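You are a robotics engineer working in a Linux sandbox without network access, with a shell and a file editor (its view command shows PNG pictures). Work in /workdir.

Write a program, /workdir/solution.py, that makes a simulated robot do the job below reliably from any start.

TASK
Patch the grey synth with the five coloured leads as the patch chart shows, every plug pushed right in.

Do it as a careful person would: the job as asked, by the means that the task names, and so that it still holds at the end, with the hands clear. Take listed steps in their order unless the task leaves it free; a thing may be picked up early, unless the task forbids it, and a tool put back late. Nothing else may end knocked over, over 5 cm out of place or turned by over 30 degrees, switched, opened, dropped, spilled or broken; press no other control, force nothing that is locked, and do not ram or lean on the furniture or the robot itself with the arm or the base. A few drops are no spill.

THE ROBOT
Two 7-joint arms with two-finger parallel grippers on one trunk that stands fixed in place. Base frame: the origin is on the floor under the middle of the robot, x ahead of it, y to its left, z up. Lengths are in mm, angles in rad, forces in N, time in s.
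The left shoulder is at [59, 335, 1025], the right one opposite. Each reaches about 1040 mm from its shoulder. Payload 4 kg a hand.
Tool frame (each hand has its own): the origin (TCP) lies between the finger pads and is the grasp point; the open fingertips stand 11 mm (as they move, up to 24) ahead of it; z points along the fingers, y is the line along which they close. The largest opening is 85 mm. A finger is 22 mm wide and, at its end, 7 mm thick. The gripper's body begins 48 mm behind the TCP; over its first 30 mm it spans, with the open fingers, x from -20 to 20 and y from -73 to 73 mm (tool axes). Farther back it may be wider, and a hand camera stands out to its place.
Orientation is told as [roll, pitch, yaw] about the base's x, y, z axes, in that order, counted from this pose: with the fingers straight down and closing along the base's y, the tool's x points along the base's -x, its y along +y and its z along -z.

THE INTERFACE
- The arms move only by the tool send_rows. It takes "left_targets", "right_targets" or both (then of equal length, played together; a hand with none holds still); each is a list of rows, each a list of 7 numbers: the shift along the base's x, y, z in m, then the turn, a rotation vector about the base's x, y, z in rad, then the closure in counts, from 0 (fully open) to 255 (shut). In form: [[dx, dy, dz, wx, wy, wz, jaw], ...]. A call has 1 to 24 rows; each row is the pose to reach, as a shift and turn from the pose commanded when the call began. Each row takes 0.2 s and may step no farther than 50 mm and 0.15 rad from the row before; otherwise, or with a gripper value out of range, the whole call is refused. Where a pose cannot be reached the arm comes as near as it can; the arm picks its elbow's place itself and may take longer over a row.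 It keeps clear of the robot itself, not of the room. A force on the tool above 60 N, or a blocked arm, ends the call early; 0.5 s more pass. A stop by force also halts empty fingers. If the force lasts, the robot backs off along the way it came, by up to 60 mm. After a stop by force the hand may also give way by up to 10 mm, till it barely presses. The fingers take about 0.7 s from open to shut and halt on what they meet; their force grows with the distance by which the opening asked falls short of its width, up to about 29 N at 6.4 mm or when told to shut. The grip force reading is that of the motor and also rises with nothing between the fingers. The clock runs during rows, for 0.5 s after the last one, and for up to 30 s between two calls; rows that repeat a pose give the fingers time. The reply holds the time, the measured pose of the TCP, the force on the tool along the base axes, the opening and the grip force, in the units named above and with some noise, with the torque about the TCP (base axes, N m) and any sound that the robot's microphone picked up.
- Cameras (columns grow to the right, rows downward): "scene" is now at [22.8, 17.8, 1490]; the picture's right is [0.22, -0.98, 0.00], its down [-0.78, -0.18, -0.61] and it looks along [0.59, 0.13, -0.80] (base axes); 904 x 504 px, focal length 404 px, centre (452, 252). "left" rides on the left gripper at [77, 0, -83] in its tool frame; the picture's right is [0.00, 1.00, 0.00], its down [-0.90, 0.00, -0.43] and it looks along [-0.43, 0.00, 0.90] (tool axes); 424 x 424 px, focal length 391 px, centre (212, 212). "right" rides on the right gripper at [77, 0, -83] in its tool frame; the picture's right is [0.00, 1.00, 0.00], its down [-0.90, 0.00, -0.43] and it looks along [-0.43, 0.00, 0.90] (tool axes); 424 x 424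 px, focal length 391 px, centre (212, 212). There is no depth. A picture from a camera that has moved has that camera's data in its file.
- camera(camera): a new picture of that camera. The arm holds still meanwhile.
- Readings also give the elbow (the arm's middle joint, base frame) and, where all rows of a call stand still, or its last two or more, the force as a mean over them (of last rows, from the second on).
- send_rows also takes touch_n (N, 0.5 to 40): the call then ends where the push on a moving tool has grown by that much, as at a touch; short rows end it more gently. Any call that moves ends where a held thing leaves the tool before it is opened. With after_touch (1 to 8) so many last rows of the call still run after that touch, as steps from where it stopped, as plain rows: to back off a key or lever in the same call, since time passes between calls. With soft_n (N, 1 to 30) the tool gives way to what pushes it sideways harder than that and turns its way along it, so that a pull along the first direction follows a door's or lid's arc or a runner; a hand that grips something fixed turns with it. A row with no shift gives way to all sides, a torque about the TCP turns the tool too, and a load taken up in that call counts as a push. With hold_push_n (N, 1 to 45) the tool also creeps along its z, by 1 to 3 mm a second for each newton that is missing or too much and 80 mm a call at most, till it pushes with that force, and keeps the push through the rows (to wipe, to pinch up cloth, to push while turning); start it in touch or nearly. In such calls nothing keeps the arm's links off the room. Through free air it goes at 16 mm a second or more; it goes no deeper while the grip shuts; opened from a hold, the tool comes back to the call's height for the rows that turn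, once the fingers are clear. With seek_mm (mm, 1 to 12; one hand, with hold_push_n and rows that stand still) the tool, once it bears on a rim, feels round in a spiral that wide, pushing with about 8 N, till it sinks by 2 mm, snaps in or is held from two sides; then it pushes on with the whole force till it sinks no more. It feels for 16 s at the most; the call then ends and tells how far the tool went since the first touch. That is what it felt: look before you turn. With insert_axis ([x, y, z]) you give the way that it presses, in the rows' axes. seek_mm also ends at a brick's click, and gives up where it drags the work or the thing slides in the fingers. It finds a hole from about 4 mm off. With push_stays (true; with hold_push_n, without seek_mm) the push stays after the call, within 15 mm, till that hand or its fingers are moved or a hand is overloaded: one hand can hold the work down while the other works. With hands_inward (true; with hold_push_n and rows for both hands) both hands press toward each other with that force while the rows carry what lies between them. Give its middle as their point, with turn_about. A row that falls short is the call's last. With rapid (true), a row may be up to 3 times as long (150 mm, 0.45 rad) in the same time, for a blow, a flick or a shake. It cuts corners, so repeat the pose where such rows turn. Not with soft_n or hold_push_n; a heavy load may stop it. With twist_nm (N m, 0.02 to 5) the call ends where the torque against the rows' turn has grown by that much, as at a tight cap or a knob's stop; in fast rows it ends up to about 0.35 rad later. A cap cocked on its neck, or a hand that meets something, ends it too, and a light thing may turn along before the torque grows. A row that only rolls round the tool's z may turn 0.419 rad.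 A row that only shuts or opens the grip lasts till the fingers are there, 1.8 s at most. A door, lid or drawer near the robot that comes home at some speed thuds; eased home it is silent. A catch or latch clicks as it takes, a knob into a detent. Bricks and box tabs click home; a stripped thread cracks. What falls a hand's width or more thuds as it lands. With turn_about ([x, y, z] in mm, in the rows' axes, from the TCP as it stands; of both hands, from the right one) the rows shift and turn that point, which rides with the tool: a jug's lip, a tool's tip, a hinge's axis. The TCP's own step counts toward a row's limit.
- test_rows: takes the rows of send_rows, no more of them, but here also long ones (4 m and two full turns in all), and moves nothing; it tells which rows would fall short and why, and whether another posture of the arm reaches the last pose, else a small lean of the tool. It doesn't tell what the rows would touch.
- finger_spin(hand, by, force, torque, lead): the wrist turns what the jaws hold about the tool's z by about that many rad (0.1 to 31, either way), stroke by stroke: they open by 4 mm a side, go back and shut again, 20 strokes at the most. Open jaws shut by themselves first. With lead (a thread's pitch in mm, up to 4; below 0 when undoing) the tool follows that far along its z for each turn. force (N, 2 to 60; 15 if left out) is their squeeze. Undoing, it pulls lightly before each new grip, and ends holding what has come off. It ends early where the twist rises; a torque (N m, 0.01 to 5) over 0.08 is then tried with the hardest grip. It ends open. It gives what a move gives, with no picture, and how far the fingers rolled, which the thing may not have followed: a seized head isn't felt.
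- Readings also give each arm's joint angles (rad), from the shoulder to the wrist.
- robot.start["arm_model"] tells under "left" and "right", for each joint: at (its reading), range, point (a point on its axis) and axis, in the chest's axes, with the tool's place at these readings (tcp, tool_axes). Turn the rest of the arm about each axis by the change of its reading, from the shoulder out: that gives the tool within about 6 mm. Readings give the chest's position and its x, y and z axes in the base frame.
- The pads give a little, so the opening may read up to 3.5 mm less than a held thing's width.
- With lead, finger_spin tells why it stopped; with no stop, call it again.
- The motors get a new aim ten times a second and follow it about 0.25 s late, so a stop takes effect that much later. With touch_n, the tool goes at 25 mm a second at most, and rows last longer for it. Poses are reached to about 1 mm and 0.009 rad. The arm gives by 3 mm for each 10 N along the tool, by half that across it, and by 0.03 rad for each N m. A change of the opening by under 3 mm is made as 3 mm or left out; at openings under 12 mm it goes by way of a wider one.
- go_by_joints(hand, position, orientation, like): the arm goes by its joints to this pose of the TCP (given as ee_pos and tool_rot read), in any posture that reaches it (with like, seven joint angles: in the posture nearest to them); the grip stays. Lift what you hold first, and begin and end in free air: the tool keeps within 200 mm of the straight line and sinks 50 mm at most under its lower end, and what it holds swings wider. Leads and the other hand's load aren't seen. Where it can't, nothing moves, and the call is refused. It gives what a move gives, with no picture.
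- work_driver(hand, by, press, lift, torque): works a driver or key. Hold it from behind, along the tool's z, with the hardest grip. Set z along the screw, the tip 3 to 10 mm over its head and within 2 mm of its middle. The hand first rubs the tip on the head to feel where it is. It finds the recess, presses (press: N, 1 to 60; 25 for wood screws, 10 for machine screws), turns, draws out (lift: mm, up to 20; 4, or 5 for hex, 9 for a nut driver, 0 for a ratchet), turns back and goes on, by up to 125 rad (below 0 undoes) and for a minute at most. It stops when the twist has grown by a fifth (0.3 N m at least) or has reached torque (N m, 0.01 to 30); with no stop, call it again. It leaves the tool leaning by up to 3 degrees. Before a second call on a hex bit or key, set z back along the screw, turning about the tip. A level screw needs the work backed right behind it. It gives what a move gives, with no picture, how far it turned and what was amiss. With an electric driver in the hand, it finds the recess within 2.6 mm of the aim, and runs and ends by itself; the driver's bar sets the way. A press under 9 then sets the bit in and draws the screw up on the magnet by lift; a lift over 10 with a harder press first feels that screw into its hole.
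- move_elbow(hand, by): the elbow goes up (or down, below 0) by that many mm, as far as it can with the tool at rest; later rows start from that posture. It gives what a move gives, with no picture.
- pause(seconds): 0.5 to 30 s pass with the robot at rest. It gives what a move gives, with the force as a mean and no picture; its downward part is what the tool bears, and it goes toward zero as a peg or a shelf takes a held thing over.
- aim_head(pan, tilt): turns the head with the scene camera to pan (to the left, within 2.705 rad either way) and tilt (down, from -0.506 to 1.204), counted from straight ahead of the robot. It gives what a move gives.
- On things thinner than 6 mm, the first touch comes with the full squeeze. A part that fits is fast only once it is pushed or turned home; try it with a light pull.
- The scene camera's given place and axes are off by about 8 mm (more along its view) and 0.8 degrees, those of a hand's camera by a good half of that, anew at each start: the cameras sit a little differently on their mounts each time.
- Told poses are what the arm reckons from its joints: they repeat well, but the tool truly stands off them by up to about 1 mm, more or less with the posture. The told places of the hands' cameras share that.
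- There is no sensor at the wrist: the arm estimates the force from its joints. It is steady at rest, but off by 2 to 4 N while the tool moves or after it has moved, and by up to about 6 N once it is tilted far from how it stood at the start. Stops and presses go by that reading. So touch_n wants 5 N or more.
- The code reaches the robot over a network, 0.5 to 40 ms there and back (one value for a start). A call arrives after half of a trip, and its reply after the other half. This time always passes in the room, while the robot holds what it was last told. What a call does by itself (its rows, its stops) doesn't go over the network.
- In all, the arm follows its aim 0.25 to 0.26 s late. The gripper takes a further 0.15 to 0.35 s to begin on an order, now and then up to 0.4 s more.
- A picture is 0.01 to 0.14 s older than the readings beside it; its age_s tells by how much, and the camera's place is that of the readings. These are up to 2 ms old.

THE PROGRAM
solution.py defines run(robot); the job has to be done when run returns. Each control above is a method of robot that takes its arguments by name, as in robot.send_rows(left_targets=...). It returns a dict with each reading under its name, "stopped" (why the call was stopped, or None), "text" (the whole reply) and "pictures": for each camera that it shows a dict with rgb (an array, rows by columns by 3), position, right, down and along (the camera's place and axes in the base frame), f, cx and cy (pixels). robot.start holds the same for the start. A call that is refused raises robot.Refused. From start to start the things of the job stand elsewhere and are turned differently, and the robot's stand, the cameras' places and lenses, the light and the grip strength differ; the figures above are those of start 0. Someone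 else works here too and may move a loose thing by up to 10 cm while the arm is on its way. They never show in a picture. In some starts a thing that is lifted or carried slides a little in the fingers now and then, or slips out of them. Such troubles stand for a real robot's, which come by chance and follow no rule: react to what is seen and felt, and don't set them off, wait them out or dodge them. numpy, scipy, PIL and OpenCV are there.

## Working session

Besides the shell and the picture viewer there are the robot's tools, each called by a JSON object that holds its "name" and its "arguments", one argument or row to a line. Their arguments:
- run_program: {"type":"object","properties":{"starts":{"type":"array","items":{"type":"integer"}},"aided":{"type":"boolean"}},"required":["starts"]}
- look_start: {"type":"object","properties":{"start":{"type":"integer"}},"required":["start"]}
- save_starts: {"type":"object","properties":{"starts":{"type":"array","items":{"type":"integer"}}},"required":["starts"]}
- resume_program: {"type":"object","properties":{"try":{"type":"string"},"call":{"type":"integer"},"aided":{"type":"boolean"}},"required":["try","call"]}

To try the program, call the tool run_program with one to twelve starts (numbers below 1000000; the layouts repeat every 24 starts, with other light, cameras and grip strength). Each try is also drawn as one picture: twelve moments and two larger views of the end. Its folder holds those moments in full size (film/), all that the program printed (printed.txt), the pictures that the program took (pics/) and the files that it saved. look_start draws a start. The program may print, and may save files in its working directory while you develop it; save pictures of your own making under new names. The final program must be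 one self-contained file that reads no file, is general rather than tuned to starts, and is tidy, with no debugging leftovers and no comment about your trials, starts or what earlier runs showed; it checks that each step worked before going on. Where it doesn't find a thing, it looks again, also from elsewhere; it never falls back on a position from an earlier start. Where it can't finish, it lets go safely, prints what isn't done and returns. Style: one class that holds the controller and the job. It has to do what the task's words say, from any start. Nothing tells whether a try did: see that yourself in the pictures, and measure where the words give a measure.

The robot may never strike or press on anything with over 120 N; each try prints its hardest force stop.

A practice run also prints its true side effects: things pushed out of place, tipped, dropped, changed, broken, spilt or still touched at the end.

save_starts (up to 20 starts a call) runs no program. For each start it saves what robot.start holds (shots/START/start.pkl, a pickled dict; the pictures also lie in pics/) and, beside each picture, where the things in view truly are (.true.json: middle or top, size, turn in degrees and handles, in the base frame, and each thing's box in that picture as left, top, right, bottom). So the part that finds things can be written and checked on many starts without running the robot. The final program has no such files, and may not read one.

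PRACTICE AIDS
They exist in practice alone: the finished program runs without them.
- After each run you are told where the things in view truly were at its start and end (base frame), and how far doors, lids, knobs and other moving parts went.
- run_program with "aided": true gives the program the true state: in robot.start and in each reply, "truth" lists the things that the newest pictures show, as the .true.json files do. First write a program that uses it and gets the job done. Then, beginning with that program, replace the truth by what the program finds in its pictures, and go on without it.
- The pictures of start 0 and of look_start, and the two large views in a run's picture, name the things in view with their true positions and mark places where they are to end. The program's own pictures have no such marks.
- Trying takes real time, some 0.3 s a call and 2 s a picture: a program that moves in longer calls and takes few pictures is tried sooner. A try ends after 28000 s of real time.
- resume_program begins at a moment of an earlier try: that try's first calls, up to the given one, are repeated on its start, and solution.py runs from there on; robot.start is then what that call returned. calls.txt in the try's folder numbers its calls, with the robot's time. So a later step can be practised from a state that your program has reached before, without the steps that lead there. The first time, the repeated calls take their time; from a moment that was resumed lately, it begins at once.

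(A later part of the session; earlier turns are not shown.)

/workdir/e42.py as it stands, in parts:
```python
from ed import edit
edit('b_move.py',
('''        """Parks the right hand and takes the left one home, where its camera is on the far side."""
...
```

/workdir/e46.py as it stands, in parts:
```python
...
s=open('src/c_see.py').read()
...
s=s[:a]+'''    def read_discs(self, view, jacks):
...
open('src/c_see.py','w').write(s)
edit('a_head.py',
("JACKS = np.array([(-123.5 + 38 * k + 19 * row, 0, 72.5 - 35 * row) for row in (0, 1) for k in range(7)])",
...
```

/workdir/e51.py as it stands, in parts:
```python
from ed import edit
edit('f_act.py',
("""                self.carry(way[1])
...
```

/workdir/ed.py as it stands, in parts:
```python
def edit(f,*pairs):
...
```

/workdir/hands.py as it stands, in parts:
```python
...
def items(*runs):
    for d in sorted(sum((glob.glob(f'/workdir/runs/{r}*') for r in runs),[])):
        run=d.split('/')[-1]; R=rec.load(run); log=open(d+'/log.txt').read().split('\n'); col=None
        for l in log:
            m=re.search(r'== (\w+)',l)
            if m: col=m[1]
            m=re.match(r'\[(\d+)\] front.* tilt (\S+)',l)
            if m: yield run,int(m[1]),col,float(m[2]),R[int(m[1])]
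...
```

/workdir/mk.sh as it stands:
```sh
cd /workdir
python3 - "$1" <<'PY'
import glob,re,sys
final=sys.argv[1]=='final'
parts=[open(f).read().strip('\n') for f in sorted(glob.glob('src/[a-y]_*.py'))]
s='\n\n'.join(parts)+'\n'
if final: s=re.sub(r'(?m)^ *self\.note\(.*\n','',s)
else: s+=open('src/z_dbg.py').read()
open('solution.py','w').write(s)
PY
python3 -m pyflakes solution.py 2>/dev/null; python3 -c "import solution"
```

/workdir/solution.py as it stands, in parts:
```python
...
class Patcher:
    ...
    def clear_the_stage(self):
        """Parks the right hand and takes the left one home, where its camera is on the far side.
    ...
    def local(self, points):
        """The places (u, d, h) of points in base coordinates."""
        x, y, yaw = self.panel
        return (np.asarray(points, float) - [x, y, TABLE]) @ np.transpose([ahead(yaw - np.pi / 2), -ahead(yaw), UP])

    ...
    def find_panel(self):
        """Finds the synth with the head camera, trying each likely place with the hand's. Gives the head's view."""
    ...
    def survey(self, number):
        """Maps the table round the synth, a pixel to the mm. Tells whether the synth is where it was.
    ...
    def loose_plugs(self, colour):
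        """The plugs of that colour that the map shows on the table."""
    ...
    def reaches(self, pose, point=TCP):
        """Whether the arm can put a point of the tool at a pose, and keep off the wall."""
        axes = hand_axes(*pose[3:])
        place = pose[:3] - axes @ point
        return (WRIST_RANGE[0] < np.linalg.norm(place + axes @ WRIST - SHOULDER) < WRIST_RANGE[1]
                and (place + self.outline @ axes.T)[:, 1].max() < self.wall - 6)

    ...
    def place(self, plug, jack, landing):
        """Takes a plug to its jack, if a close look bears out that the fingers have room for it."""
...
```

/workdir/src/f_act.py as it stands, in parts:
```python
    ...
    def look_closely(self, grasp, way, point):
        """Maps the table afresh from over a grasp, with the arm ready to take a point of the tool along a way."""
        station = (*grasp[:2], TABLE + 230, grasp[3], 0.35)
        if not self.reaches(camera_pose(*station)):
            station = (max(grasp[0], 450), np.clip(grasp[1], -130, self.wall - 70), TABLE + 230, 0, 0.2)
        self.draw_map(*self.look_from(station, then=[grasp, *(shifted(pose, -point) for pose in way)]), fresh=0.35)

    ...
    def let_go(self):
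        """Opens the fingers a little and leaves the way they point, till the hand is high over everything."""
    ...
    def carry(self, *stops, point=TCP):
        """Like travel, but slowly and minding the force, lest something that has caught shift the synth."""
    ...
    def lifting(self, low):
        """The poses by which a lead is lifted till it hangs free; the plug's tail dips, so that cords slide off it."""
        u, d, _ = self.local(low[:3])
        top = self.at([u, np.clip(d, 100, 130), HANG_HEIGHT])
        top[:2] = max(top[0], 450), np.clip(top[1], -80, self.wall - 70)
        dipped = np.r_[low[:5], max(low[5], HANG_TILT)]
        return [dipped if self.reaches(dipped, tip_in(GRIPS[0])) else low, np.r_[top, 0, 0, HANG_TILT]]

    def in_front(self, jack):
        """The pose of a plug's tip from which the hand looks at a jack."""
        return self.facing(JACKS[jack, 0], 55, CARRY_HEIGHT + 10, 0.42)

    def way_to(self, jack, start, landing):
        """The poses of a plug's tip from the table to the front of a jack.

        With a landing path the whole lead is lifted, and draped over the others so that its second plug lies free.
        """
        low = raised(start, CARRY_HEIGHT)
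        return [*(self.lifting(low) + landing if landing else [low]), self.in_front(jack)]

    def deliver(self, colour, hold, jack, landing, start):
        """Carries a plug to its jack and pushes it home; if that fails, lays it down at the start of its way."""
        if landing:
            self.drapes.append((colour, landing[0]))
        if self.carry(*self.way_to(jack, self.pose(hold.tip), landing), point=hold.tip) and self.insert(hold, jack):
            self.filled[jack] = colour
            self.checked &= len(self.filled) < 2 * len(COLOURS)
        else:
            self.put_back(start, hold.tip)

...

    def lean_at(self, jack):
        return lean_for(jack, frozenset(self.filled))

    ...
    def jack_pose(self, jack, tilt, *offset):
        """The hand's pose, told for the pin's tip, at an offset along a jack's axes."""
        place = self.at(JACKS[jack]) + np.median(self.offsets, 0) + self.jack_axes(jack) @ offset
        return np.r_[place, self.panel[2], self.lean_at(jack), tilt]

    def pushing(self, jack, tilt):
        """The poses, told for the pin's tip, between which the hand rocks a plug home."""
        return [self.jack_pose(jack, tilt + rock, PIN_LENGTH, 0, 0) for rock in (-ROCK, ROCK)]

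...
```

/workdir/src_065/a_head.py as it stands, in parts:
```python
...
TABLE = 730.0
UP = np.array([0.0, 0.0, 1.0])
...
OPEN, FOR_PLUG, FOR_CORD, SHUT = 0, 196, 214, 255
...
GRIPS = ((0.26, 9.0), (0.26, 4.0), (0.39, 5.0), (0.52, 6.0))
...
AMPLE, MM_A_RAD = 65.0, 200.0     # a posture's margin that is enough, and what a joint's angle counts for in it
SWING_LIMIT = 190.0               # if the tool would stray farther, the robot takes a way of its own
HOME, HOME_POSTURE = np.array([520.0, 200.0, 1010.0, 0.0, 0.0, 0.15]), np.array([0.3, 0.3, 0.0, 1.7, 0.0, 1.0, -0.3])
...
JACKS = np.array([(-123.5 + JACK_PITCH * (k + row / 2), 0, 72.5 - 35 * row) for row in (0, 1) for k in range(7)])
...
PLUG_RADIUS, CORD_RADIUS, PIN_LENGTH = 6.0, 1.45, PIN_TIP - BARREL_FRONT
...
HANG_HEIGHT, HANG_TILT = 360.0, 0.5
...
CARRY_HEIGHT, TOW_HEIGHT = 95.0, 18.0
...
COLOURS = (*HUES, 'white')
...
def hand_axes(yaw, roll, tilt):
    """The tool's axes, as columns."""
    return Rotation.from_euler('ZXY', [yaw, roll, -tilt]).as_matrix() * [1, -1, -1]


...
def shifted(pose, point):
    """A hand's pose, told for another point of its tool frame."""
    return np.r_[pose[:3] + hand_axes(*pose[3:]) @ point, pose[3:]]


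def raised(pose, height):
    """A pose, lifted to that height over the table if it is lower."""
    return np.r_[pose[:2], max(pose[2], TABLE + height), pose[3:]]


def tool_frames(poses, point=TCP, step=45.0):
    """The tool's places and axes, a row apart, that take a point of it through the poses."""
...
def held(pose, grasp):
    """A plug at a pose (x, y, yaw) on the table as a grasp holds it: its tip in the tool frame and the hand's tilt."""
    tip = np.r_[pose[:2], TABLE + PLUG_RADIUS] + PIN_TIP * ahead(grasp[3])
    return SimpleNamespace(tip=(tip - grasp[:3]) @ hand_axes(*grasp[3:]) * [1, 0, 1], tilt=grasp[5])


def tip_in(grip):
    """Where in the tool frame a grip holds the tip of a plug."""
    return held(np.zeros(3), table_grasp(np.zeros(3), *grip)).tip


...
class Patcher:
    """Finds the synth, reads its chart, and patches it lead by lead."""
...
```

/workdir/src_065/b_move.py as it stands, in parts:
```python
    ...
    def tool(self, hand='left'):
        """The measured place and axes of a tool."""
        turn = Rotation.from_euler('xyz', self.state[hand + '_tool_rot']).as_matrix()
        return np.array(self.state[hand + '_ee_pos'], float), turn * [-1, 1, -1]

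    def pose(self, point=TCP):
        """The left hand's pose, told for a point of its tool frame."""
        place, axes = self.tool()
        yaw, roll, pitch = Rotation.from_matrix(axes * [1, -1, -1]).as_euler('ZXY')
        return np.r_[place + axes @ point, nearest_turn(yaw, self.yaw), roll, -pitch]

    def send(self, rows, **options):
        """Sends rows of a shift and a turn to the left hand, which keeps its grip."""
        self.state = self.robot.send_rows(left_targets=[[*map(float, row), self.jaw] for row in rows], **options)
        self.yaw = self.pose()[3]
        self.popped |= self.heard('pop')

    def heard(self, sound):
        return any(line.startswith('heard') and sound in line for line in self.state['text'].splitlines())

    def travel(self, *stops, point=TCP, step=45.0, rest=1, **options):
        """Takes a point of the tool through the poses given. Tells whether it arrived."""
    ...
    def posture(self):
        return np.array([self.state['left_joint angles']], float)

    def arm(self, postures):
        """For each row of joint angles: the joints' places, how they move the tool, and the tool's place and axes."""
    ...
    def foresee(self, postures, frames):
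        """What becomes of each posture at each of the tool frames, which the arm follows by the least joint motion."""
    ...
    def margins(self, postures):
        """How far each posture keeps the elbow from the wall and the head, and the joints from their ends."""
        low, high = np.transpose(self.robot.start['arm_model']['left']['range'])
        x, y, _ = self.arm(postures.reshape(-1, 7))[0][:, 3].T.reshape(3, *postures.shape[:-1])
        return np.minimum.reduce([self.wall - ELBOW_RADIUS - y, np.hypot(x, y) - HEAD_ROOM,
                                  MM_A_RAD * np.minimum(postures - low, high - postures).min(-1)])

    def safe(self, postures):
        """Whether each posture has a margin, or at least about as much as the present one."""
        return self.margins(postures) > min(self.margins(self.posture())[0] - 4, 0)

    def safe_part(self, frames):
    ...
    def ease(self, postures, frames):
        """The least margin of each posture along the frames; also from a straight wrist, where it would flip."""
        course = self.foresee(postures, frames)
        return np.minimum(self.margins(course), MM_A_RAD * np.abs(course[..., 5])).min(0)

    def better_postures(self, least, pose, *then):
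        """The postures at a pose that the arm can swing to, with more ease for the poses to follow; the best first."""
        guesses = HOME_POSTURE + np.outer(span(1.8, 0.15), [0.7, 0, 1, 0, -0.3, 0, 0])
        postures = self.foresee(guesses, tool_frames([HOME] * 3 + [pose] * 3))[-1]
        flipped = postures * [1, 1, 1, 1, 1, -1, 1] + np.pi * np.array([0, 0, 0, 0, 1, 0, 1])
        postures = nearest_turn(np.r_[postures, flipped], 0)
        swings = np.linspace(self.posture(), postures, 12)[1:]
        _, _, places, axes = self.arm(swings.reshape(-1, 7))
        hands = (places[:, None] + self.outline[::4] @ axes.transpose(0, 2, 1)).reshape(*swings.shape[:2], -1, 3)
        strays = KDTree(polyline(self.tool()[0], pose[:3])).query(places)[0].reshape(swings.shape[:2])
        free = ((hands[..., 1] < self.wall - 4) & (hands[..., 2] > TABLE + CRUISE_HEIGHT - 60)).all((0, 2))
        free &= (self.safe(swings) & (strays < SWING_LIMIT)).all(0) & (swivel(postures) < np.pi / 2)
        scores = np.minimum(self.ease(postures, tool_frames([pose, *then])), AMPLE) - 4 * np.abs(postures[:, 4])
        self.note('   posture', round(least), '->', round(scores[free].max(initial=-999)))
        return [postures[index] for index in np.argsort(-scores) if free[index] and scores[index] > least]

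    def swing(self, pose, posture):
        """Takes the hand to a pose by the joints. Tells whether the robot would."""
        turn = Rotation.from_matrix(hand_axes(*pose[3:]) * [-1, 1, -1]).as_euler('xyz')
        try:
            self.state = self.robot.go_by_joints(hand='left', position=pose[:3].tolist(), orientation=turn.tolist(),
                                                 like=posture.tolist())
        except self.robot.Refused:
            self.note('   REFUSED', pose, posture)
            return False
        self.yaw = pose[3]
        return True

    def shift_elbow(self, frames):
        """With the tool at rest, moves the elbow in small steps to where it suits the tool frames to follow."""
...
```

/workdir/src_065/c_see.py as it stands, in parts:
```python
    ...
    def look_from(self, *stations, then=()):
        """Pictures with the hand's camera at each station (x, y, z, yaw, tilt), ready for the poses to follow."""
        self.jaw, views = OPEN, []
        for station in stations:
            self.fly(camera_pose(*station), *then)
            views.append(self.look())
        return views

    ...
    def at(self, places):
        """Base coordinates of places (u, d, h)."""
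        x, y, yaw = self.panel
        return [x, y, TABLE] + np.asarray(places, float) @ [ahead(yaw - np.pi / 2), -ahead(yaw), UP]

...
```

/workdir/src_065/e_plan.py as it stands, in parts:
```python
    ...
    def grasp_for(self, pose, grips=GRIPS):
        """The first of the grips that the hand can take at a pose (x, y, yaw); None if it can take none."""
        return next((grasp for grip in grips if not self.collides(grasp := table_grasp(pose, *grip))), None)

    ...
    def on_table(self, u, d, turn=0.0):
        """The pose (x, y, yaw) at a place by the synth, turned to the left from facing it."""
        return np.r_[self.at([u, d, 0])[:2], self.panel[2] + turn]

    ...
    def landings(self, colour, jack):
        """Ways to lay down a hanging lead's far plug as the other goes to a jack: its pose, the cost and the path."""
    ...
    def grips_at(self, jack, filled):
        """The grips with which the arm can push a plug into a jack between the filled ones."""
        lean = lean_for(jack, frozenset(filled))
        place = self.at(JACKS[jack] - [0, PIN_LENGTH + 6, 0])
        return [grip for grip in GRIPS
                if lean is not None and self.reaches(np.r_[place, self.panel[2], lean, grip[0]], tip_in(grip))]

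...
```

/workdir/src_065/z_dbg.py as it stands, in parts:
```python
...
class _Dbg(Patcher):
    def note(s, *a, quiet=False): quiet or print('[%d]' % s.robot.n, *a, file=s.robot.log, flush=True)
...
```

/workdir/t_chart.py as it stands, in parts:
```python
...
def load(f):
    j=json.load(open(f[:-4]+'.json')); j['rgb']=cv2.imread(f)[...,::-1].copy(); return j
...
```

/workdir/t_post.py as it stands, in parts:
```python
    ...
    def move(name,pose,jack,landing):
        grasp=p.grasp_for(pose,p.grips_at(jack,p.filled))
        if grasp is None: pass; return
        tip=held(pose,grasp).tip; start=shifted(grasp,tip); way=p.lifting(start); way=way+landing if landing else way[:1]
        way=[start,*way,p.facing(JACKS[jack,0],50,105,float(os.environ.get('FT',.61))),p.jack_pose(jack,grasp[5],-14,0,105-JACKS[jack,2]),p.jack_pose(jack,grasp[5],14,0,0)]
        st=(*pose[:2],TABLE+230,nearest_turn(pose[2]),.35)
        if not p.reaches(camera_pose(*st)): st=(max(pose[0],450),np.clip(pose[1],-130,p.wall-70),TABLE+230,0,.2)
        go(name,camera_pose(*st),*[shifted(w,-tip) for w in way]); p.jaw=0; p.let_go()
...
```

```bash
cd /workdir && cat > t_carry.py <<'EOF'
# offline rehearsal of carries with a finely stepped, barely damped controller
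import sys,pickle,io,re,glob,time,importlib,contextlib,numpy as np
from multiprocessing import Pool
S=importlib.import_module(sys.argv[1]); globals().update({k:v for k,v in vars(S).items() if not k.startswith('__')})
START=pickle.load(open('shots/0/start.pkl','rb'))
LOW,HIGH=np.transpose(START['arm_model']['left']['range'])
class Mock:
    class Refused(Exception): pass
    start=START
    def __init__(s): s.gbj=0; s.wall=999; s.j6=9; s.n=0; s.width=12; s.lowest=9999
    def set(s,q):
        p=s.p; j,_,tcp,tool=p.arm(q); st=dict(p.state); s.n+=1
        st.update({'left_joint angles':q[0].tolist(),'left_ee_pos':tcp[0],'left_tool_rot':Rotation.from_matrix(tool[0]*[-1,1,-1]).as_euler('xyz'),'stopped':None,'text':'','left_grip_width':s.width,'left_wrist_force':[0,0,0]}); return st
    def follow(s,q,place,axes):
        p=s.p; j,E,tcp,tool=p.arm(q); E=E[0]
        miss=np.r_[(place-tcp[0])/1000,Rotation.from_matrix(axes@tool[0].T).as_rotvec()]
        for _ in range(2):
            dq=E@np.linalg.solve(E.T@E+1e-5*np.eye(6),miss); out=(q[0]+dq<LOW)|(q[0]+dq>HIGH)
            if not out.any(): break
            E=E*~out[:,None]
        dq*=min(1,.3/max(np.abs(dq).max(),1e-9))
        s.wall=min(s.wall,p.wall-75-j[0,3,1]); s.j6=min(s.j6,abs(q[0,5]))
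        return np.clip(q+dq,LOW,HIGH)
    def send_rows(s,left_targets,**k):
        p=s.p; a,A=p.tool(); q=p.posture(); last=np.zeros(6)
        for r in left_targets:
            r=np.array(r[:6]); n=2+int(np.linalg.norm(r[:3]-last[:3])/.012)
            for f in np.linspace(last,r,n+1)[1:]: q=s.follow(q,a+1000*f[:3],Rotation.from_rotvec(f[3:]).as_matrix()@A)
            last=r
        for _ in range(4): q=s.follow(q,a+1000*last[:3],Rotation.from_rotvec(last[3:]).as_matrix()@A)
        return s.set(q)
    def go_by_joints(s,hand,position,orientation,like):
        s.gbj+=1; p=s.p; q=p.foresee(np.array([like]),[(np.array(position),Rotation.from_euler('xyz',orientation).as_matrix()*[-1,1,-1])]*4)[-1]
        j,_,tcp,_=p.arm(np.linspace(p.posture()[0],q[0],8)); s.wall=min(s.wall,(p.wall-75-j[:,3,1]).min()); s.lowest=min(s.lowest,tcp[:,2].min())
        return s.set(q)
def make(panel,wall,edge,filled={}):
    r=Mock(); p=Patcher(r); r.p=p; p.note=lambda *a,**k:None
    p.panel=np.array(panel); p.wall=wall; p.edge=edge; p.filled=dict(filled)
    p.patch={'red':(0,9),'yellow':(4,7),'green':(5,10),'blue':(3,11),'white':(6,13)}
    z=np.zeros((900,620),np.float32); p.map=SimpleNamespace(corner=np.round(p.panel[:2])-[400,450],layers={'foreign':z},slant=z+1)
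    p.state=r.go_by_joints('left',HOME[:3],Rotation.from_matrix(hand_axes(*HOME[3:])*[-1,1,-1]).as_euler('xyz'),HOME_POSTURE)
    p.look=lambda *a:None; p.draw_map=lambda *a,**k:None; r.wall=999
    return p
LAY={}
for f in sorted(glob.glob('runs/05[78]_*/log.txt')):
    m=re.search(r'panel \[([-\d. ]+)\].*wall (\d+) edge (\d+)',open(f).read())
    if m: LAY[int(re.findall(r'start(\d+)',f)[0])%24]=(np.array(m[1].split(),float),int(m[2]),int(m[3]))
def case(seed):
    g=np.random.default_rng(seed); lay=sorted(LAY)[seed%len(LAY)]; panel,wall,edge=LAY[lay]
    order=list(g.permutation(COLOURS)); k=g.integers(5); colour=order[k]
    p=make(panel,wall,edge); p.filled={j:c for c in order[:k] for j in p.patch[c]}
    one,two=g.permutation(p.patch[colour]).tolist(); L=sorted(p.landings(colour,one),key=lambda l:l[1]+.25*g.random())
    if not L: return None
    if seed%3==2:
        p.filled[one]=colour; jack,landing=two,None; pose=L[0][0]+g.normal(0,[10,10,.2])
    else:
        jack,landing=one,L[0][2]; pose=p.on_table(g.uniform(-260,260),g.uniform(50,190),g.normal(0,.45))
    grips=p.grips_at(jack,p.filled); grasp=p.grasp_for(pose,grips)
    if grasp is None or pose[0]<edge+55: return None
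    return rehearse(p,colour,pose,jack,landing,grasp,g,dict(seed=seed,lay=lay))
def rehearse(p,colour,pose,jack,landing,grasp,g,res):
    r=p.robot; x=p.at([g.choice([-190,190]),90,370]); x[1]=np.clip(x[1],-150,p.wall-110); p.look_from((*x,0,.52))
    hold=held(pose,grasp); way=p.way_to(jack,shifted(grasp,hold.tip),landing)
    p.look_closely(grasp,way+p.pushing(jack,hold.tilt),hold.tip); r.j6=9; r.gbj=0
    over=grasp+np.r_[20*UP,0,0,0]
    if not p.travel(np.r_[over[:2],p.pose()[2],over[3:]],over,grasp,step=20): return dict(res,end='nograsp',wall=r.wall,j6=r.j6,gbj=r.gbj,h=0)
    def insert(hold,jack):
        res['j6carry']=r.j6
        over=p.jack_pose(jack,hold.tilt,-14,0,CARRY_HEIGHT+5-JACKS[jack,2])
        p.shift_elbow(tool_frames([p.pose(hold.tip),over,*p.pushing(jack,hold.tilt)],hold.tip))
        ok=p.carry(over,p.jack_pose(jack,hold.tilt,-12,0,0),point=hold.tip) and p.travel(p.jack_pose(jack,hold.tilt,14,0,0),point=hold.tip,step=5)
        if ok and not FORCE: return True
        res['at']='jack'; p.travel(p.jack_pose(jack,hold.tilt,-14,0,0),over,p.in_front(jack),point=hold.tip,step=12); return False
    p.insert=insert; p.jaw=SHUT
    with contextlib.redirect_stdout(io.StringIO()): p.deliver(colour,hold,jack,landing,p.pose(hold.tip))
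    h=p.pose(hold.tip)[2]-TABLE-6; done=jack in p.filled; j6=r.j6; gbj=r.gbj
    p.let_go(); left=p.pose()[2]>TABLE+170
    return dict(res,end='in' if done else 'back' if h<12 else 'DROP',h=round(h),wall=round(r.wall),j6=round(j6,2),gbj=gbj,left=bool(left),pose=pose.round(2).tolist(),jack=jack,first=bool(landing))
FORCE='force' in sys.argv
if __name__=='__main__':
    t=time.time(); R=[r for r in Pool(2).map(case,range(int(sys.argv[2]),int(sys.argv[3])),chunksize=4) if r]
    import collections; print(len(R),collections.Counter(r['end'] for r in R),'j6<.05/.1/.15/.2',[sum(r['j6']<x for r in R) for x in (.05,.1,.15,.2)],'wall<0/-10',[sum(r['wall']<x for r in R) for x in (0,-10)],'gbj',sum(r['gbj'] for r in R),round(time.time()-t),'s')
    for r in [r for r in R if r['end']!=('back' if FORCE else 'in') or r['wall']<-10 or not r.get('left')][:25]: print({k:(float(v) if isinstance(v,np.floating) else v) for k,v in r.items()})
EOF
OMP_NUM_THREADS=1 timeout 500 python3 t_carry.py final_065 0 480
```

```text
392 Counter({'in': 390, 'DROP': 1, 'back': 1}) j6<.05/.1/.15/.2 [np.int64(44), np.int64(50), np.int64(69), np.int64(90)] wall<0/-10 [2, 0] gbj 254 55 s
{'seed': 349, 'lay': 14, 'j6carry': 0.03014993043634319, 'at': 'jack', 'end': 'DROP', 'h': 92, 'wall': -1, 'j6': 0.03, 'gbj': 3, 'left': True, 'pose': [570.42, 238.07, 0.05], 'jack': 9, 'first': True}
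{'seed': 354, 'lay': 19, 'end': 'back', 'h': 4, 'wall': -1, 'j6': 0.0, 'gbj': 20, 'left': True, 'pose': [467.6, 355.29, -0.25], 'jack': 7, 'first': True}
```

```bash
cd /workdir && cat > e52.py <<'EOF'
from ed import edit
edit('b_move.py',
('''        """Whether each posture has a margin, or at least about as much as the present one."""
        return self.margins(postures) > min(self.margins(self.posture())[0] - 4, 0)
''','''        """Whether each posture has a margin. Where the present one has none, a little more may be lacking."""
        present = self.margins(self.posture())[0]
        return self.margins(postures) > min(np.clip(present - 4, -8, 0), present - 0.2)
'''),
('''    def better_postures(''','''    def wrist_bend(self, pose):
        """By how much the hand is bent down from the forearm at a pose, with the elbow up."""
        posture = self.foresee(HOME_POSTURE[None], tool_frames([HOME, pose]))[-1, 0]
        return posture[5] * np.cos(posture[4])

    def better_postures('''))
edit('f_act.py',
('''        dipped = np.r_[low[:5], max(low[5], HANG_TILT)]
        return [dipped if self.reaches(dipped, tip_in(GRIPS[0])) else low, np.r_[top, 0, 0, HANG_TILT]]
''','''        spare = max(self.wrist_bend(shifted(low, -tip_in(GRIPS[0]))) - LEAST_BEND, 0)
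        dipped = np.r_[low[:5], min(max(low[5], HANG_TILT), low[5] + spare)]
        return [dipped if self.reaches(dipped, tip_in(GRIPS[0])) else low, np.r_[top, 0, 0, HANG_TILT]]
'''))
edit('a_head.py',
('''SWING_LIMIT = 190.0 ''','''LEAST_BEND = 0.3                  # a wrist that is straighter may flip over
SWING_LIMIT = 190.0 '''))
EOF
PYTHONPATH=/workdir python3 e52.py && cat > mkc.sh <<'EOF'
# builds the clean file as cand.py and leaves solution.py alone
cd /workdir; cp solution.py /tmp/keep.py; sh mk.sh final; cp solution.py cand.py; cp /tmp/keep.py solution.py
EOF
sh mkc.sh && python3 - <<'EOF'
s=open('/workdir/t_carry.py').read()
s=s.replace("s.j6=min(s.j6,abs(q[0,5]))","\n        if abs(q[0,5])<s.j6: s.j6=abs(q[0,5]); s.where=(round(tcp[0,0]),round(tcp[0,2]-TABLE),round(float(np.arccos(-tool[0,2,2])),2),q[0,4].round(1).item())").replace("j[0,3,1]); \n","j[0,3,1])\n")
s=s.replace("j6=r.j6; gbj=r.gbj","j6=r.j6; gbj=r.gbj; res['where']=r.where; res['j5']=round(float(p.posture()[0,4]),1)")
s+="    if 'v' in sys.argv:\n        for r in [r for r in R if r['j6']<.08][:40]: print(r['seed'],r['lay'],r['first'],r['jack'],r['j6'],r['where'],r['j5'],r['gbj'])\n"
open('/workdir/t_carry.py','w').write(s)
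EOF
OMP_NUM_THREADS=1 timeout 500 python3 t_carry.py cand 0 480 v
```

```text
392 Counter({'in': 392}) j6<.05/.1/.15/.2 [np.int64(5), np.int64(12), np.int64(20), np.int64(52)] wall<0/-10 [1, 0] gbj 212 59 s
9 14 True 6 0.02 (476, 32, 0.27, -1.4) -0.2 1
31 19 True 10 0.07 (492, 26, 0.26, -0.9) 0.4 1
106 6 True 9 0.03 (448, 26, 0.26, -0.2) -1.3 0
249 16 True 11 0.07 (483, 26, 0.26, -0.2) -1.3 5
354 19 True 7 0.0 (460, 27, 0.26, -1.4) 0.8 4
358 3 True 4 0.04 (472, 26, 0.26, 1.1) 0.8 0
402 16 True 11 0.02 (417, 32, 0.26, -1.1) 0.2 8
451 14 True 5 0.07 (475, 26, 0.26, -1.5) -0.4 0
```

```bash
cd /workdir && cat > e53.py <<'EOF'
from ed import edit
edit('b_move.py',
('''        self.state = self.robot.send_rows(left_targets=[[*map(float, row), self.jaw] for row in rows], **options)
        self.yaw = self.pose()[3]
        self.popped |= self.heard('pop')
''','''        self.heed(self.robot.send_rows(left_targets=[[*map(float, row), self.jaw] for row in rows], **options))
        self.yaw = self.pose()[3]

    def heed(self, reply):
        """Takes in the reply to a move. If the arm has touched something, the wall is taken to be nearer."""
        self.state = reply
        self.popped |= self.heard('pop')
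        if 'leant on' in reply['text']:
            print('The arm has touched something.')
            self.wall -= 10
'''),
('''            self.state = self.robot.go_by_joints(hand='left', position=pose[:3].tolist(), orientation=turn.tolist(),
                                                 like=posture.tolist())
''','''            self.heed(self.robot.go_by_joints(hand='left', position=pose[:3].tolist(), orientation=turn.tolist(),
                                              like=posture.tolist()))
'''))
edit('f_act.py',
(('''        if self.carry(*self.way_to(jack, self.pose(hold.tip), landing), point=hold.tip) and self.insert''','''    def lean_at('''),
'''        way, trail = self.way_to(jack, self.pose(hold.tip), landing), []
        while way and self.carry(way[0], point=hold.tip):
            trail.append((self.pose(), *self.posture()))
            del way[0]
        if not way and self.insert(hold, jack):
            self.filled[jack] = colour
            self.checked &= len(self.filled) < 2 * len(COLOURS)
        elif self.state['left_grip_width'] > PLUG_RADIUS:
            self.put_back(start, hold.tip, trail)

    def put_back(self, start, tip, trail):
        """Lowers the plug in the hand to a pose of its tip on the table.

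        Until the arm can go straight there, it goes back along the trail of poses and postures by which it came.
        """
        while True:
            here = self.pose(tip)
            over = [raised(pose, max(here[2] - TABLE, CARRY_HEIGHT)) for pose in (here, start)]
            way = over * bool(np.linalg.norm(here[:2] - start[:2]) > 15) + [start + np.r_[20 * UP, 0, 0, 0]]
            if not trail or self.ease(self.posture(), tool_frames([here, *way], tip))[0] > 10:
                break
            self.note('   RETRACE', len(trail))
            self.swing(*trail.pop())
        self.travel(*way, point=tip, step=15)
        self.carry(start + np.r_[4 * UP, 0, 0, 0], point=tip)

'''))
EOF
PYTHONPATH=/workdir python3 e53.py && sh mkc.sh && grep -n "def lean_at" -B32 cand.py | head -60; sed 's/^LEAST_BEND = 0.3/LEAST_BEND = -3/' cand.py > cand_dip.py
python3 - <<'EOF'
s=open('/workdir/t_carry.py').read()
s=s.replace("r.j6=9; r.gbj=0","r.j6=9; r.gbj=0; r.lowest=9999").replace("gbj=gbj,left","gbj=gbj,lowest=round(r.lowest-TABLE),left")
s+="    print('lowest swing',sorted(r.get('lowest',999) for r in R)[:12])\n"
open('/workdir/t_carry.py','w').write(s)
EOF
export OMP_NUM_THREADS=1; timeout 500 python3 t_carry.py cand_dip 0 480; timeout 500 python3 t_carry.py cand 0 480 force; timeout 500 python3 t_carry.py final_065 0 480 force | cut -c1-250 | head -8
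```

```text
1111-        low = raised(start, CARRY_HEIGHT)
1112-        return [*(self.lifting(low) + landing if landing else [low]), self.in_front(jack)]
1113-
1114-    def deliver(self, colour, hold, jack, landing, start):
1115-        """Carries a plug to its jack and pushes it home; if that fails, lays it down at the start of its way."""
1116-        if landing:
1117-            self.drapes.append((colour, landing[0]))
1118-        way, trail = self.way_to(jack, self.pose(hold.tip), landing), []
1119-        while way and self.carry(way[0], point=hold.tip):
1120-            trail.append((self.pose(), *self.posture()))
1121-            del way[0]
1122-        if not way and self.insert(hold, jack):
1123-            self.filled[jack] = colour
1124-            self.checked &= len(self.filled) < 2 * len(COLOURS)
1125-        elif self.state['left_grip_width'] > PLUG_RADIUS:
1126-            self.put_back(start, hold.tip, trail)
1127-
1128-    def put_back(self, start, tip, trail):
1129-        """Lowers the plug in the hand to a pose of its tip on the table.
1130-
1131-        Until the arm can go straight there, it goes back along the trail of poses and postures by which it came.
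1132-        """
1133-        while True:
1134-            here = self.pose(tip)
1135-            over = [raised(pose, max(here[2] - TABLE, CARRY_HEIGHT)) for pose in (here, start)]
1136-            way = over * bool(np.linalg.norm(here[:2] - start[:2]) > 15) + [start + np.r_[20 * UP, 0, 0, 0]]
1137-            if not trail or self.ease(self.posture(), tool_frames([here, *way], tip))[0] > 10:
1138-                break
1139-            self.swing(*trail.pop())
1140-        self.travel(*way, point=tip, step=15)
1141-        self.carry(start + np.r_[4 * UP, 0, 0, 0], point=tip)
1142-
1143:    def lean_at(self, jack):
392 Counter({'in': 390, 'back': 2}) j6<.05/.1/.15/.2 [np.int64(44), np.int64(50), np.int64(69), np.int64(90)] wall<0/-10 [1, 0] gbj 259 57 s
{'seed': 349, 'lay': 14, 'j6carry': 0.030149930436295453, 'at': 'jack', 'where': (559, 107, 0.5, -1.0), 'j5': 1.1, 'end': 'back', 'h': 4, 'wall': 11, 'j6': 0.03, 'gbj': 5, 'lowest': 113, 'left': True, 'pose': [570.42, 238.07, 0.05], 'jack': 9, 'first': True}
{'seed': 354, 'lay': 19, 'where': (460, 26, 0.26, -0.0), 'j5': 1.6, 'end': 'back', 'h': 4, 'wall': -1, 'j6': 0.0, 'gbj': 23, 'lowest': 26, 'left': True, 'pose': [467.6, 355.29, -0.25], 'jack': 7, 'first': True}
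lowest swing [25, 25, 26, 26, 26, 26, 93, 113, 118, 118, 119, 119]
392 Counter({'back': 392}) j6<.05/.1/.15/.2 [np.int64(6), np.int64(14), np.int64(26), np.int64(63)] wall<0/-10 [1, 0] gbj 254 67 s
lowest swing [30, 30, 30, 30, 30, 102, 107, 112, 115, 116, 118, 118]
392 Counter({'back': 391, 'DROP': 1}) j6<.05/.1/.15/.2 [np.int64(47), np.int64(55), np.int64(78), np.int64(103)] wall<0/-10 [2, 0] gbj 323 68 s
{'seed': 349, 'lay': 14, 'j6carry': 0.03014993043634319, 'at': 'jack', 'where': (559, 107, 0.5, -1.0), 'j5': 1.4, 'end': 'DROP', 'h': 92, 'wall': -1, 'j6': 0.03, 'gbj': 3, 'lowest': 129, 'left': True, 'pose': [570.42, 238.07, 0.05], 'jack': 9, 'first
lowest swing [25, 25, 26, 26, 26, 26, 29, 30, 30, 30, 30, 30]
```

```bash
cd /workdir && cat > t_carry2.py <<'EOF'
from t_carry import *
import t_carry
def near(seed):
    g=np.random.default_rng(seed)
    lay=[6,21,3,4,16,19,11,10,12,23,14,7][seed%12]
    if lay not in LAY: return None
    panel,wall,edge=LAY[lay]
    order=list(g.permutation(COLOURS)); k=g.integers(5); colour=order[k]
    p=make(panel,wall+g.integers(-6,6),edge); p.filled={j:c for c in order[:k] for j in p.patch[c]}
    one,two=g.permutation(p.patch[colour]).tolist(); L=sorted(p.landings(colour,one),key=lambda l:l[1]+.25*g.random())
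    pose=np.array([g.uniform(470,590),g.uniform(150,440),g.normal(0,.4)])
    grasp=p.grasp_for(pose,p.grips_at(one,p.filled))
    if grasp is None or not L: return None
    return rehearse(p,colour,pose,one,L[0][2],grasp,g,dict(seed=seed,lay=lay))
if __name__=='__main__':
    print(sorted(LAY))
    t=time.time(); R=[r for r in Pool(2).map(near,range(int(sys.argv[2]),int(sys.argv[3])),chunksize=4) if r]
    import collections; print(len(R),collections.Counter(r['end'] for r in R),'j6<.05/.1/.15/.2',[int(sum(r['j6']<x for r in R)) for x in (.05,.1,.15,.2)],'wall<0/-10',[sum(r['wall']<x for r in R) for x in (0,-10)],'gbj',sum(r['gbj'] for r in R),round(time.time()-t),'s')
    for r in [r for r in R if r['end']!='in' or r['wall']<-10 or not r.get('left')][:14]: print(*(f'{k}={v}' for k,v in r.items() if k not in('j6carry','first')))
EOF
export OMP_NUM_THREADS=1; for m in final_065 cand_dip cand; do echo $m; timeout 190 python3 t_carry2.py $m 0 600; done
```

```text
final_065
[1, 3, 4, 5, 6, 7, 11, 12, 13, 14, 15, 16, 17, 18, 19, 20, 23]
393 Counter({'in': 389, 'back': 4}) j6<.05/.1/.15/.2 [159, 171, 198, 232] wall<0/-10 [1, 0] gbj 454 61 s
seed=41 lay=19 where=(469, 32, 0.28, -1.1) j5=-1.5 end=back h=4 wall=56 j6=0.0 gbj=0 lowest=9269 left=True pose=[476.32, 223.29, -0.22] jack=13
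seed=136 lay=16 where=(480, 44, 0.31, -1.2) j5=-1.4 end=back h=4 wall=74 j6=0.02 gbj=0 lowest=9269 left=True pose=[488.29, 199.56, -0.3] jack=10
seed=236 lay=12 at=jack where=(498, 73, 0.4, -1.1) j5=1.9 end=back h=4 wall=3 j6=0.0 gbj=12 lowest=118 left=True pose=[507.12, 155.95, -0.44] jack=11
seed=437 lay=19 where=(484, 126, 0.46, 0.6) j5=-2.3 end=back h=4 wall=35 j6=0.01 gbj=2 lowest=323 left=True pose=[511.34, 437.5, 0.38] jack=13
cand_dip
[1, 3, 4, 5, 6, 7, 11, 12, 13, 14, 15, 16, 17, 18, 19, 20, 23]
393 Counter({'in': 389, 'back': 4}) j6<.05/.1/.15/.2 [159, 171, 198, 232] wall<0/-10 [1, 0] gbj 463 64 s
seed=41 lay=19 where=(469, 32, 0.28, -1.1) j5=-1.2 end=back h=4 wall=56 j6=0.0 gbj=4 lowest=97 left=True pose=[476.32, 223.29, -0.22] jack=13
seed=136 lay=16 where=(480, 73, 0.36, -1.2) j5=-1.2 end=back h=4 wall=74 j6=0.0 gbj=2 lowest=100 left=True pose=[488.29, 199.56, -0.3] jack=10
seed=236 lay=12 at=jack where=(498, 73, 0.4, -1.1) j5=1.5 end=back h=4 wall=3 j6=0.0 gbj=13 lowest=92 left=True pose=[507.12, 155.95, -0.44] jack=11
seed=437 lay=19 where=(484, 126, 0.46, 0.6) j5=0.5 end=back h=4 wall=35 j6=0.01 gbj=4 lowest=116 left=True pose=[511.34, 437.5, 0.38] jack=13
cand
[1, 3, 4, 5, 6, 7, 11, 12, 13, 14, 15, 16, 17, 18, 19, 20, 23]
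393 Counter({'in': 392, 'back': 1}) j6<.05/.1/.15/.2 [22, 40, 70, 133] wall<0/-10 [0, 0] gbj 324 61 s
seed=437 lay=19 where=(484, 126, 0.46, 0.6) j5=0.5 end=back h=4 wall=35 j6=0.01 gbj=4 lowest=116 left=True pose=[511.34, 437.5, 0.38] jack=13
```

```bash
cd /workdir && sh mk.sh && cat >> solution.py <<'EOF'


class _Exp(_Dbg):
    def carry(s, *a, **k):
        ok = Patcher.carry(s, *a, **k)
        s.note('      leg', ok, s.pose().round(2), s.posture()[0], 'margin', s.margins(s.posture()).round(), 'width', s.state['left_grip_width'])
        return ok
    def let_go(s):
        s.note('   LET GO at', round(s.pose()[2] - TABLE), s.state['left_grip_width'])
        Patcher.let_go(s)
    def insert(s, hold, jack):
        return False
    def patch_all(s):
        global LEAST_BEND
        s.clear_the_stage()
        s.find_panel(); s.chart = 0
        s.patch = {'red':(0,9),'yellow':(4,7),'green':(5,10),'blue':(3,11),'white':(6,13)}
        six = s.panel[0] < 660
        colour, jack, at = ('red', 9, [538, 266]) if six else ('green', 10, [556, 319])
        for LEAST_BEND in (-3, 0.3):
            s.filled = {}
            s.survey(0)
            if six: s.filled = {3:'blue',11:'blue',5:'green',10:'green',6:'white',13:'white',4:'yellow',7:'yellow'}
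            s.drapes, s.attempts = [], []
            plug = min(s.loose_plugs(colour), key=lambda p: np.linalg.norm(p.pose[:2] - at))
            landing = min(s.landings(colour, jack), key=lambda l: abs(s.local(l[2][0][:3]) - [-223 if six else 203, 105, 360]).sum())[2]
            s.note('BEND', LEAST_BEND, plug.pose)
            s.place(plug, jack, landing)
    def run(s): s.patch_all()
_Dbg = _Exp
EOF
python3 -c "import solution"
```

```text
(no output)
```

{"name": "run_program", "arguments": {
  "starts": [792006,720021]
}}

```text
start 792006: the program ran to its end; ended at 200 s after 81 calls; force stops 0; side effects: none; picture: runs/069_start792006/film.png
truly, at the start (base frame, mm): green patch lead middle [517.0, 470.0, 733.0]; green plug middle [606.0, 439.0, 736.0], turned -122.0 degrees; green plug middle [583.0, 403.0, 736.0], turned -122.0 degrees; red patch lead middle [460.0, 318.0, 733.0]; red plug middle [553.0, 306.0, 736.0], turned -111.0 degrees; red plug middle [538.0, 266.0, 736.0], turned -111.0 degrees; white patch lead middle [462.0, 134.0, 733.0]; white plug middle [545.0, 176.0, 736.0], turned -76.0 degrees; white plug middle [556.0, 135.0, 736.0], turned -76.0 degrees; yellow patch lead middle [440.0, 48.0, 733.0]; yellow plug middle [527.0, 86.0, 736.0], turned -79.0 degrees; yellow plug middle [534.0, 45.0, 736.0], turned -79.0 degrees; blue patch lead middle [556.0, -84.0, 733.0]; blue plug middle [649.0, -71.0, 736.0], turned -95.0 degrees; blue plug middle [645.0, -112.0, 736.0], turned -95.0 degrees; black piano key middle [477.0, -646.0, 744.0], turned -93.0 degrees
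truly, at the end (base frame, mm): green patch lead middle [517.0, 470.0, 733.0]; green plug middle [606.0, 439.0, 736.0], turned -122.0 degrees; green plug middle [583.0, 403.0, 736.0], turned -122.0 degrees; red patch lead middle [437.0, 230.0, 733.0]; red plug middle [443.0, 331.0, 736.0], turned -22.0 degrees; red plug middle [538.0, 267.0, 737.0], turned -60.0 degrees; white patch lead middle [462.0, 134.0, 733.0]; white plug middle [545.0, 176.0, 736.0], turned -76.0 degrees; white plug middle [556.0, 135.0, 736.0], turned -76.0 degrees; yellow patch lead middle [440.0, 48.0, 733.0]; yellow plug middle [527.0, 86.0, 736.0], turned -79.0 degrees; yellow plug middle [534.0, 45.0, 736.0], turned -79.0 degrees; blue patch lead middle [556.0, -84.0, 733.0]; blue plug middle [649.0, -71.0, 736.0], turned -95.0 degrees; blue plug middle [645.0, -112.0, 736.0], turned -95.0 degrees; patch synth middle [666.0, 124.0, 780.0], turned -94.0 degrees
filled 8 time 199.6 attempts 1

start 720021: the program ran to its end; ended at 209 s after 82 calls; force stops 0; side effects: none; picture: runs/069_start720021/film.png
truly, at the start (base frame, mm): green patch lead middle [472.0, 360.0, 733.0]; green plug middle [565.0, 360.0, 736.0], turned -103.0 degrees; green plug middle [556.0, 319.0, 736.0], turned -103.0 degrees; red patch lead middle [466.0, 253.0, 733.0]; red plug middle [557.0, 278.0, 736.0], turned -88.0 degrees; red plug middle [558.0, 236.0, 736.0], turned -88.0 degrees; white patch lead middle [494.0, 136.0, 733.0]; white plug middle [578.0, 177.0, 736.0], turned -76.0 degrees; white plug middle [588.0, 136.0, 736.0], turned -76.0 degrees; yellow patch lead middle [510.0, 70.0, 734.0]; yellow plug middle [603.0, 100.0, 736.0], turned -84.0 degrees;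 yellow plug middle [601.0, 54.0, 736.0], turned -84.0 degrees; blue patch lead middle [507.0, 25.0, 734.0]; blue plug middle [600.0, 11.0, 736.0], turned -109.0 degrees; blue plug middle [587.0, -24.0, 736.0], turned -111.0 degrees; model head middle [511.0, -206.0, 740.0], turned -60.0 degrees
truly, at the end (base frame, mm): green patch lead middle [458.0, 239.0, 738.0]; green plug middle [468.0, 101.0, 738.0], turned 6.0 degrees; green plug middle [558.0, 325.0, 736.0], turned 105.0 degrees; red patch lead middle [466.0, 258.0, 733.0]; red plug middle [557.0, 278.0, 736.0], turned -89.0 degrees; red plug middle [558.0, 237.0, 736.0], turned -93.0 degrees; white patch lead middle [493.0, 142.0, 733.0]; white plug middle [579.0, 178.0, 736.0], turned -83.0 degrees; white plug middle [588.0, 136.0, 736.0], turned -78.0 degrees; yellow patch lead middle [510.0, 69.0, 734.0]; yellow plug middle [603.0, 100.0, 736.0], turned -84.0 degrees; yellow plug middle [601.0, 54.0, 736.0], turned -84.0 degrees; blue patch lead middle [507.0, 24.0, 734.0]; blue plug middle [600.0, 11.0, 736.0], turned -109.0 degrees; blue plug middle [587.0, -24.0, 736.0], turned -111.0 degrees; patch synth middle [748.0, 189.0, 780.0], turned -110.0 degrees
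filled 0 time 209.3 attempts 1
```

```bash
cd /workdir; ls runs | tail -8; for d in runs/069_start*; do echo == $d; ls $d; grep -nE "BEND|leg|RETRACE|LET GO|leant|stalled|touched" $d/log.txt | head -70; done
```

```text
066_start792008
066_start792009
066_start792010
066_start792011
067_start792006
068_start792006
069_start720021
069_start792006
== runs/069_start720021
calls.txt
film
film.png
log.txt
pics
printed.txt
rec.pkl
solution.py
14:[30] BEND -3 [556.75 319.25   6.06]
21:[41]       leg True [545.8  320.6  836.4   -0.23   0.     0.5 ] [-0.07  0.51  0.    2.18 -1.78  0.15  2.05] margin [70.] width 12.1
22:[43]       leg True [ 563.   304.4 1101.4   -0.    -0.     0.5] [ 0.81  0.13  0.85  1.7  -0.14  0.85  0.09] margin [141.] width 12.1
23:[45]       leg True [ 496.8    64.3  1102.3    -0.36    0.      0.5 ] [ 1.19  0.15  0.68  1.66 -0.    0.87 -0.19] margin [114.] width 12.1
24:[46]       leg True [ 500.5    73.6  1044.4    -0.37    0.      0.5 ] [ 1.13  0.19  0.65  1.81 -0.07  0.68 -0.12] margin [106.] width 12.1
25:[47]       leg True [561.   153.7  966.8   -0.36  -0.01   0.5 ] [ 0.7   0.33  0.5   1.91 -0.45  0.48  0.44] margin [125.] width 12.1
26:[48]       leg True [613.3  227.9  850.    -0.36   0.     0.42] [ 0.27  0.6   0.21  1.86 -0.66  0.35  0.82] margin [135.] width 12.1
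27:[50]       leg True [549.8  320.1  761.3   -0.23   0.     0.26] [ 0.08  0.71  0.15  1.98 -0.7   0.25  0.92] margin [110.] width 12.1
28:[50]    LET GO at 31 12.1
30:[60] BEND 0.3 [558.75 325.25   0.24]
36:[70]       leg True [549.   322.4  839.9    0.23  -0.     0.41] [ 0.01  0.52 -0.12  2.07  0.84  0.24 -1.13] margin [92.] width 11.5
37:[72]       leg True [ 569.8  322.8 1102.3    0.     0.     0.5] [-0.6   0.19 -0.75  1.64  0.24  0.87 -0.21] margin [94.] width 12.1
38:[74]       leg True [ 498.     63.9  1101.     -0.35   -0.      0.5 ] [-0.09  0.24 -0.88  1.62  0.45  0.93 -0.58] margin [127.] width 12.1
39:[75]       leg True [ 500.5    73.1  1044.9    -0.36   -0.      0.5 ] [-0.07  0.27 -0.83  1.77  0.52  0.76 -0.63] margin [128.] width 12.1
40:[76]       leg True [560.6  154.6  966.6   -0.36   0.     0.5 ] [-0.22  0.41 -0.74  1.88  0.64  0.51 -0.54] margin [100.] width 12.1
41:[77]       leg True [612.8  227.6  849.7   -0.36   0.01   0.42] [-0.26  0.69 -0.59  1.83  0.81  0.39 -0.5 ] margin [68.] width 12.1
42:[79]       leg True [552.6  323.5  760.4    0.24  -0.01   0.25] [-0.08  0.73 -0.19  1.96  0.74  0.29 -0.99] margin [115.] width 11.5
43:[79]    LET GO at 30 11.5
== runs/069_start792006
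calls.txt
film
film.png
log.txt
pics
printed.txt
rec.pkl
solution.py
14:[30] BEND -3 [539.5  264.5    5.91]
20:[41]       leg True [528.6  268.6  837.7   -0.36   0.     0.5 ] [-0.39  0.57 -0.56  2.2  -1.25 -0.14  1.62] margin [31.] width 12.1
21:[43]       leg True [ 489.3   257.9  1101.3    -0.01   -0.      0.5 ] [ 0.99 -0.07  0.71  1.86  0.23  0.87 -0.38] margin [97.] width 12.1
22:[44]       leg True [ 490.4   358.4  1101.4    -0.06   -0.      0.5 ] [ 1.02 -0.15  1.02  1.87  0.11  0.85  0.04] margin [68.] width 12.1
23:[45]       leg True [ 489.9   347.8  1044.5    -0.07    0.      0.5 ] [ 1.1  -0.09  1.15  2.03  0.02  0.64  0.12] margin [91.] width 12.1
24:[46]       leg True [511.5  249.3  966.5   -0.08  -0.     0.5 ] [ 1.04  0.23  0.98  2.12 -0.43  0.42  0.31] margin [82.] width 12.1
25:[47]       leg True [527.6  161.3  850.5   -0.07   0.     0.43] [ 0.88  0.55  0.62  2.07 -0.77  0.25  0.39] margin [92.] width 12.1
26:[49]       leg True [533.   266.9  761.    -0.36  -0.     0.26] [ 0.23  0.7   0.21  2.03 -0.9   0.26  1.13] margin [101.] width 12.1
27:[49]    LET GO at 31 12.1
29:[59] BEND 0.3 [538.75 266.     0.26]
35:[70]       leg True [529.   263.8  839.8    0.25  -0.     0.41] [ 0.64  0.53  0.51  2.12 -0.34  0.19 -0.16] margin [83.] width 12.1
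36:[72]       leg True [ 490.2  276.  1100.9   -0.     0.     0.5] [ 1.04 -0.09  0.79  1.87  0.24  0.86 -0.35] margin [89.] width 12.1
37:[73]       leg True [ 491.4   357.6  1100.5    -0.07   -0.01    0.5 ] [ 1.08 -0.16  1.07  1.87  0.12  0.85  0.04] margin [65.] width 12.1
38:[74]       leg True [ 489.9   348.4  1044.8    -0.07    0.      0.5 ] [ 1.14 -0.1   1.18  2.03  0.05  0.64  0.1 ] margin [87.] width 12.1
39:[75]       leg True [511.   249.5  964.9   -0.07   0.     0.5 ] [ 1.08  0.24  1.04  2.12 -0.47  0.43  0.35] margin [81.] width 12.1
40:[76]       leg True [528.4  161.1  849.1   -0.07   0.     0.42] [ 0.9   0.56  0.65  2.07 -0.83  0.28  0.45] margin [89.] width 12.1
41:[78]       leg True [532.1  264.1  759.8    0.26   0.     0.25] [ 0.62  0.78  0.59  2.01 -0.96  0.35  0.43] margin [103.] width 12.1
42:[78]    LET GO at 30 12.1
```

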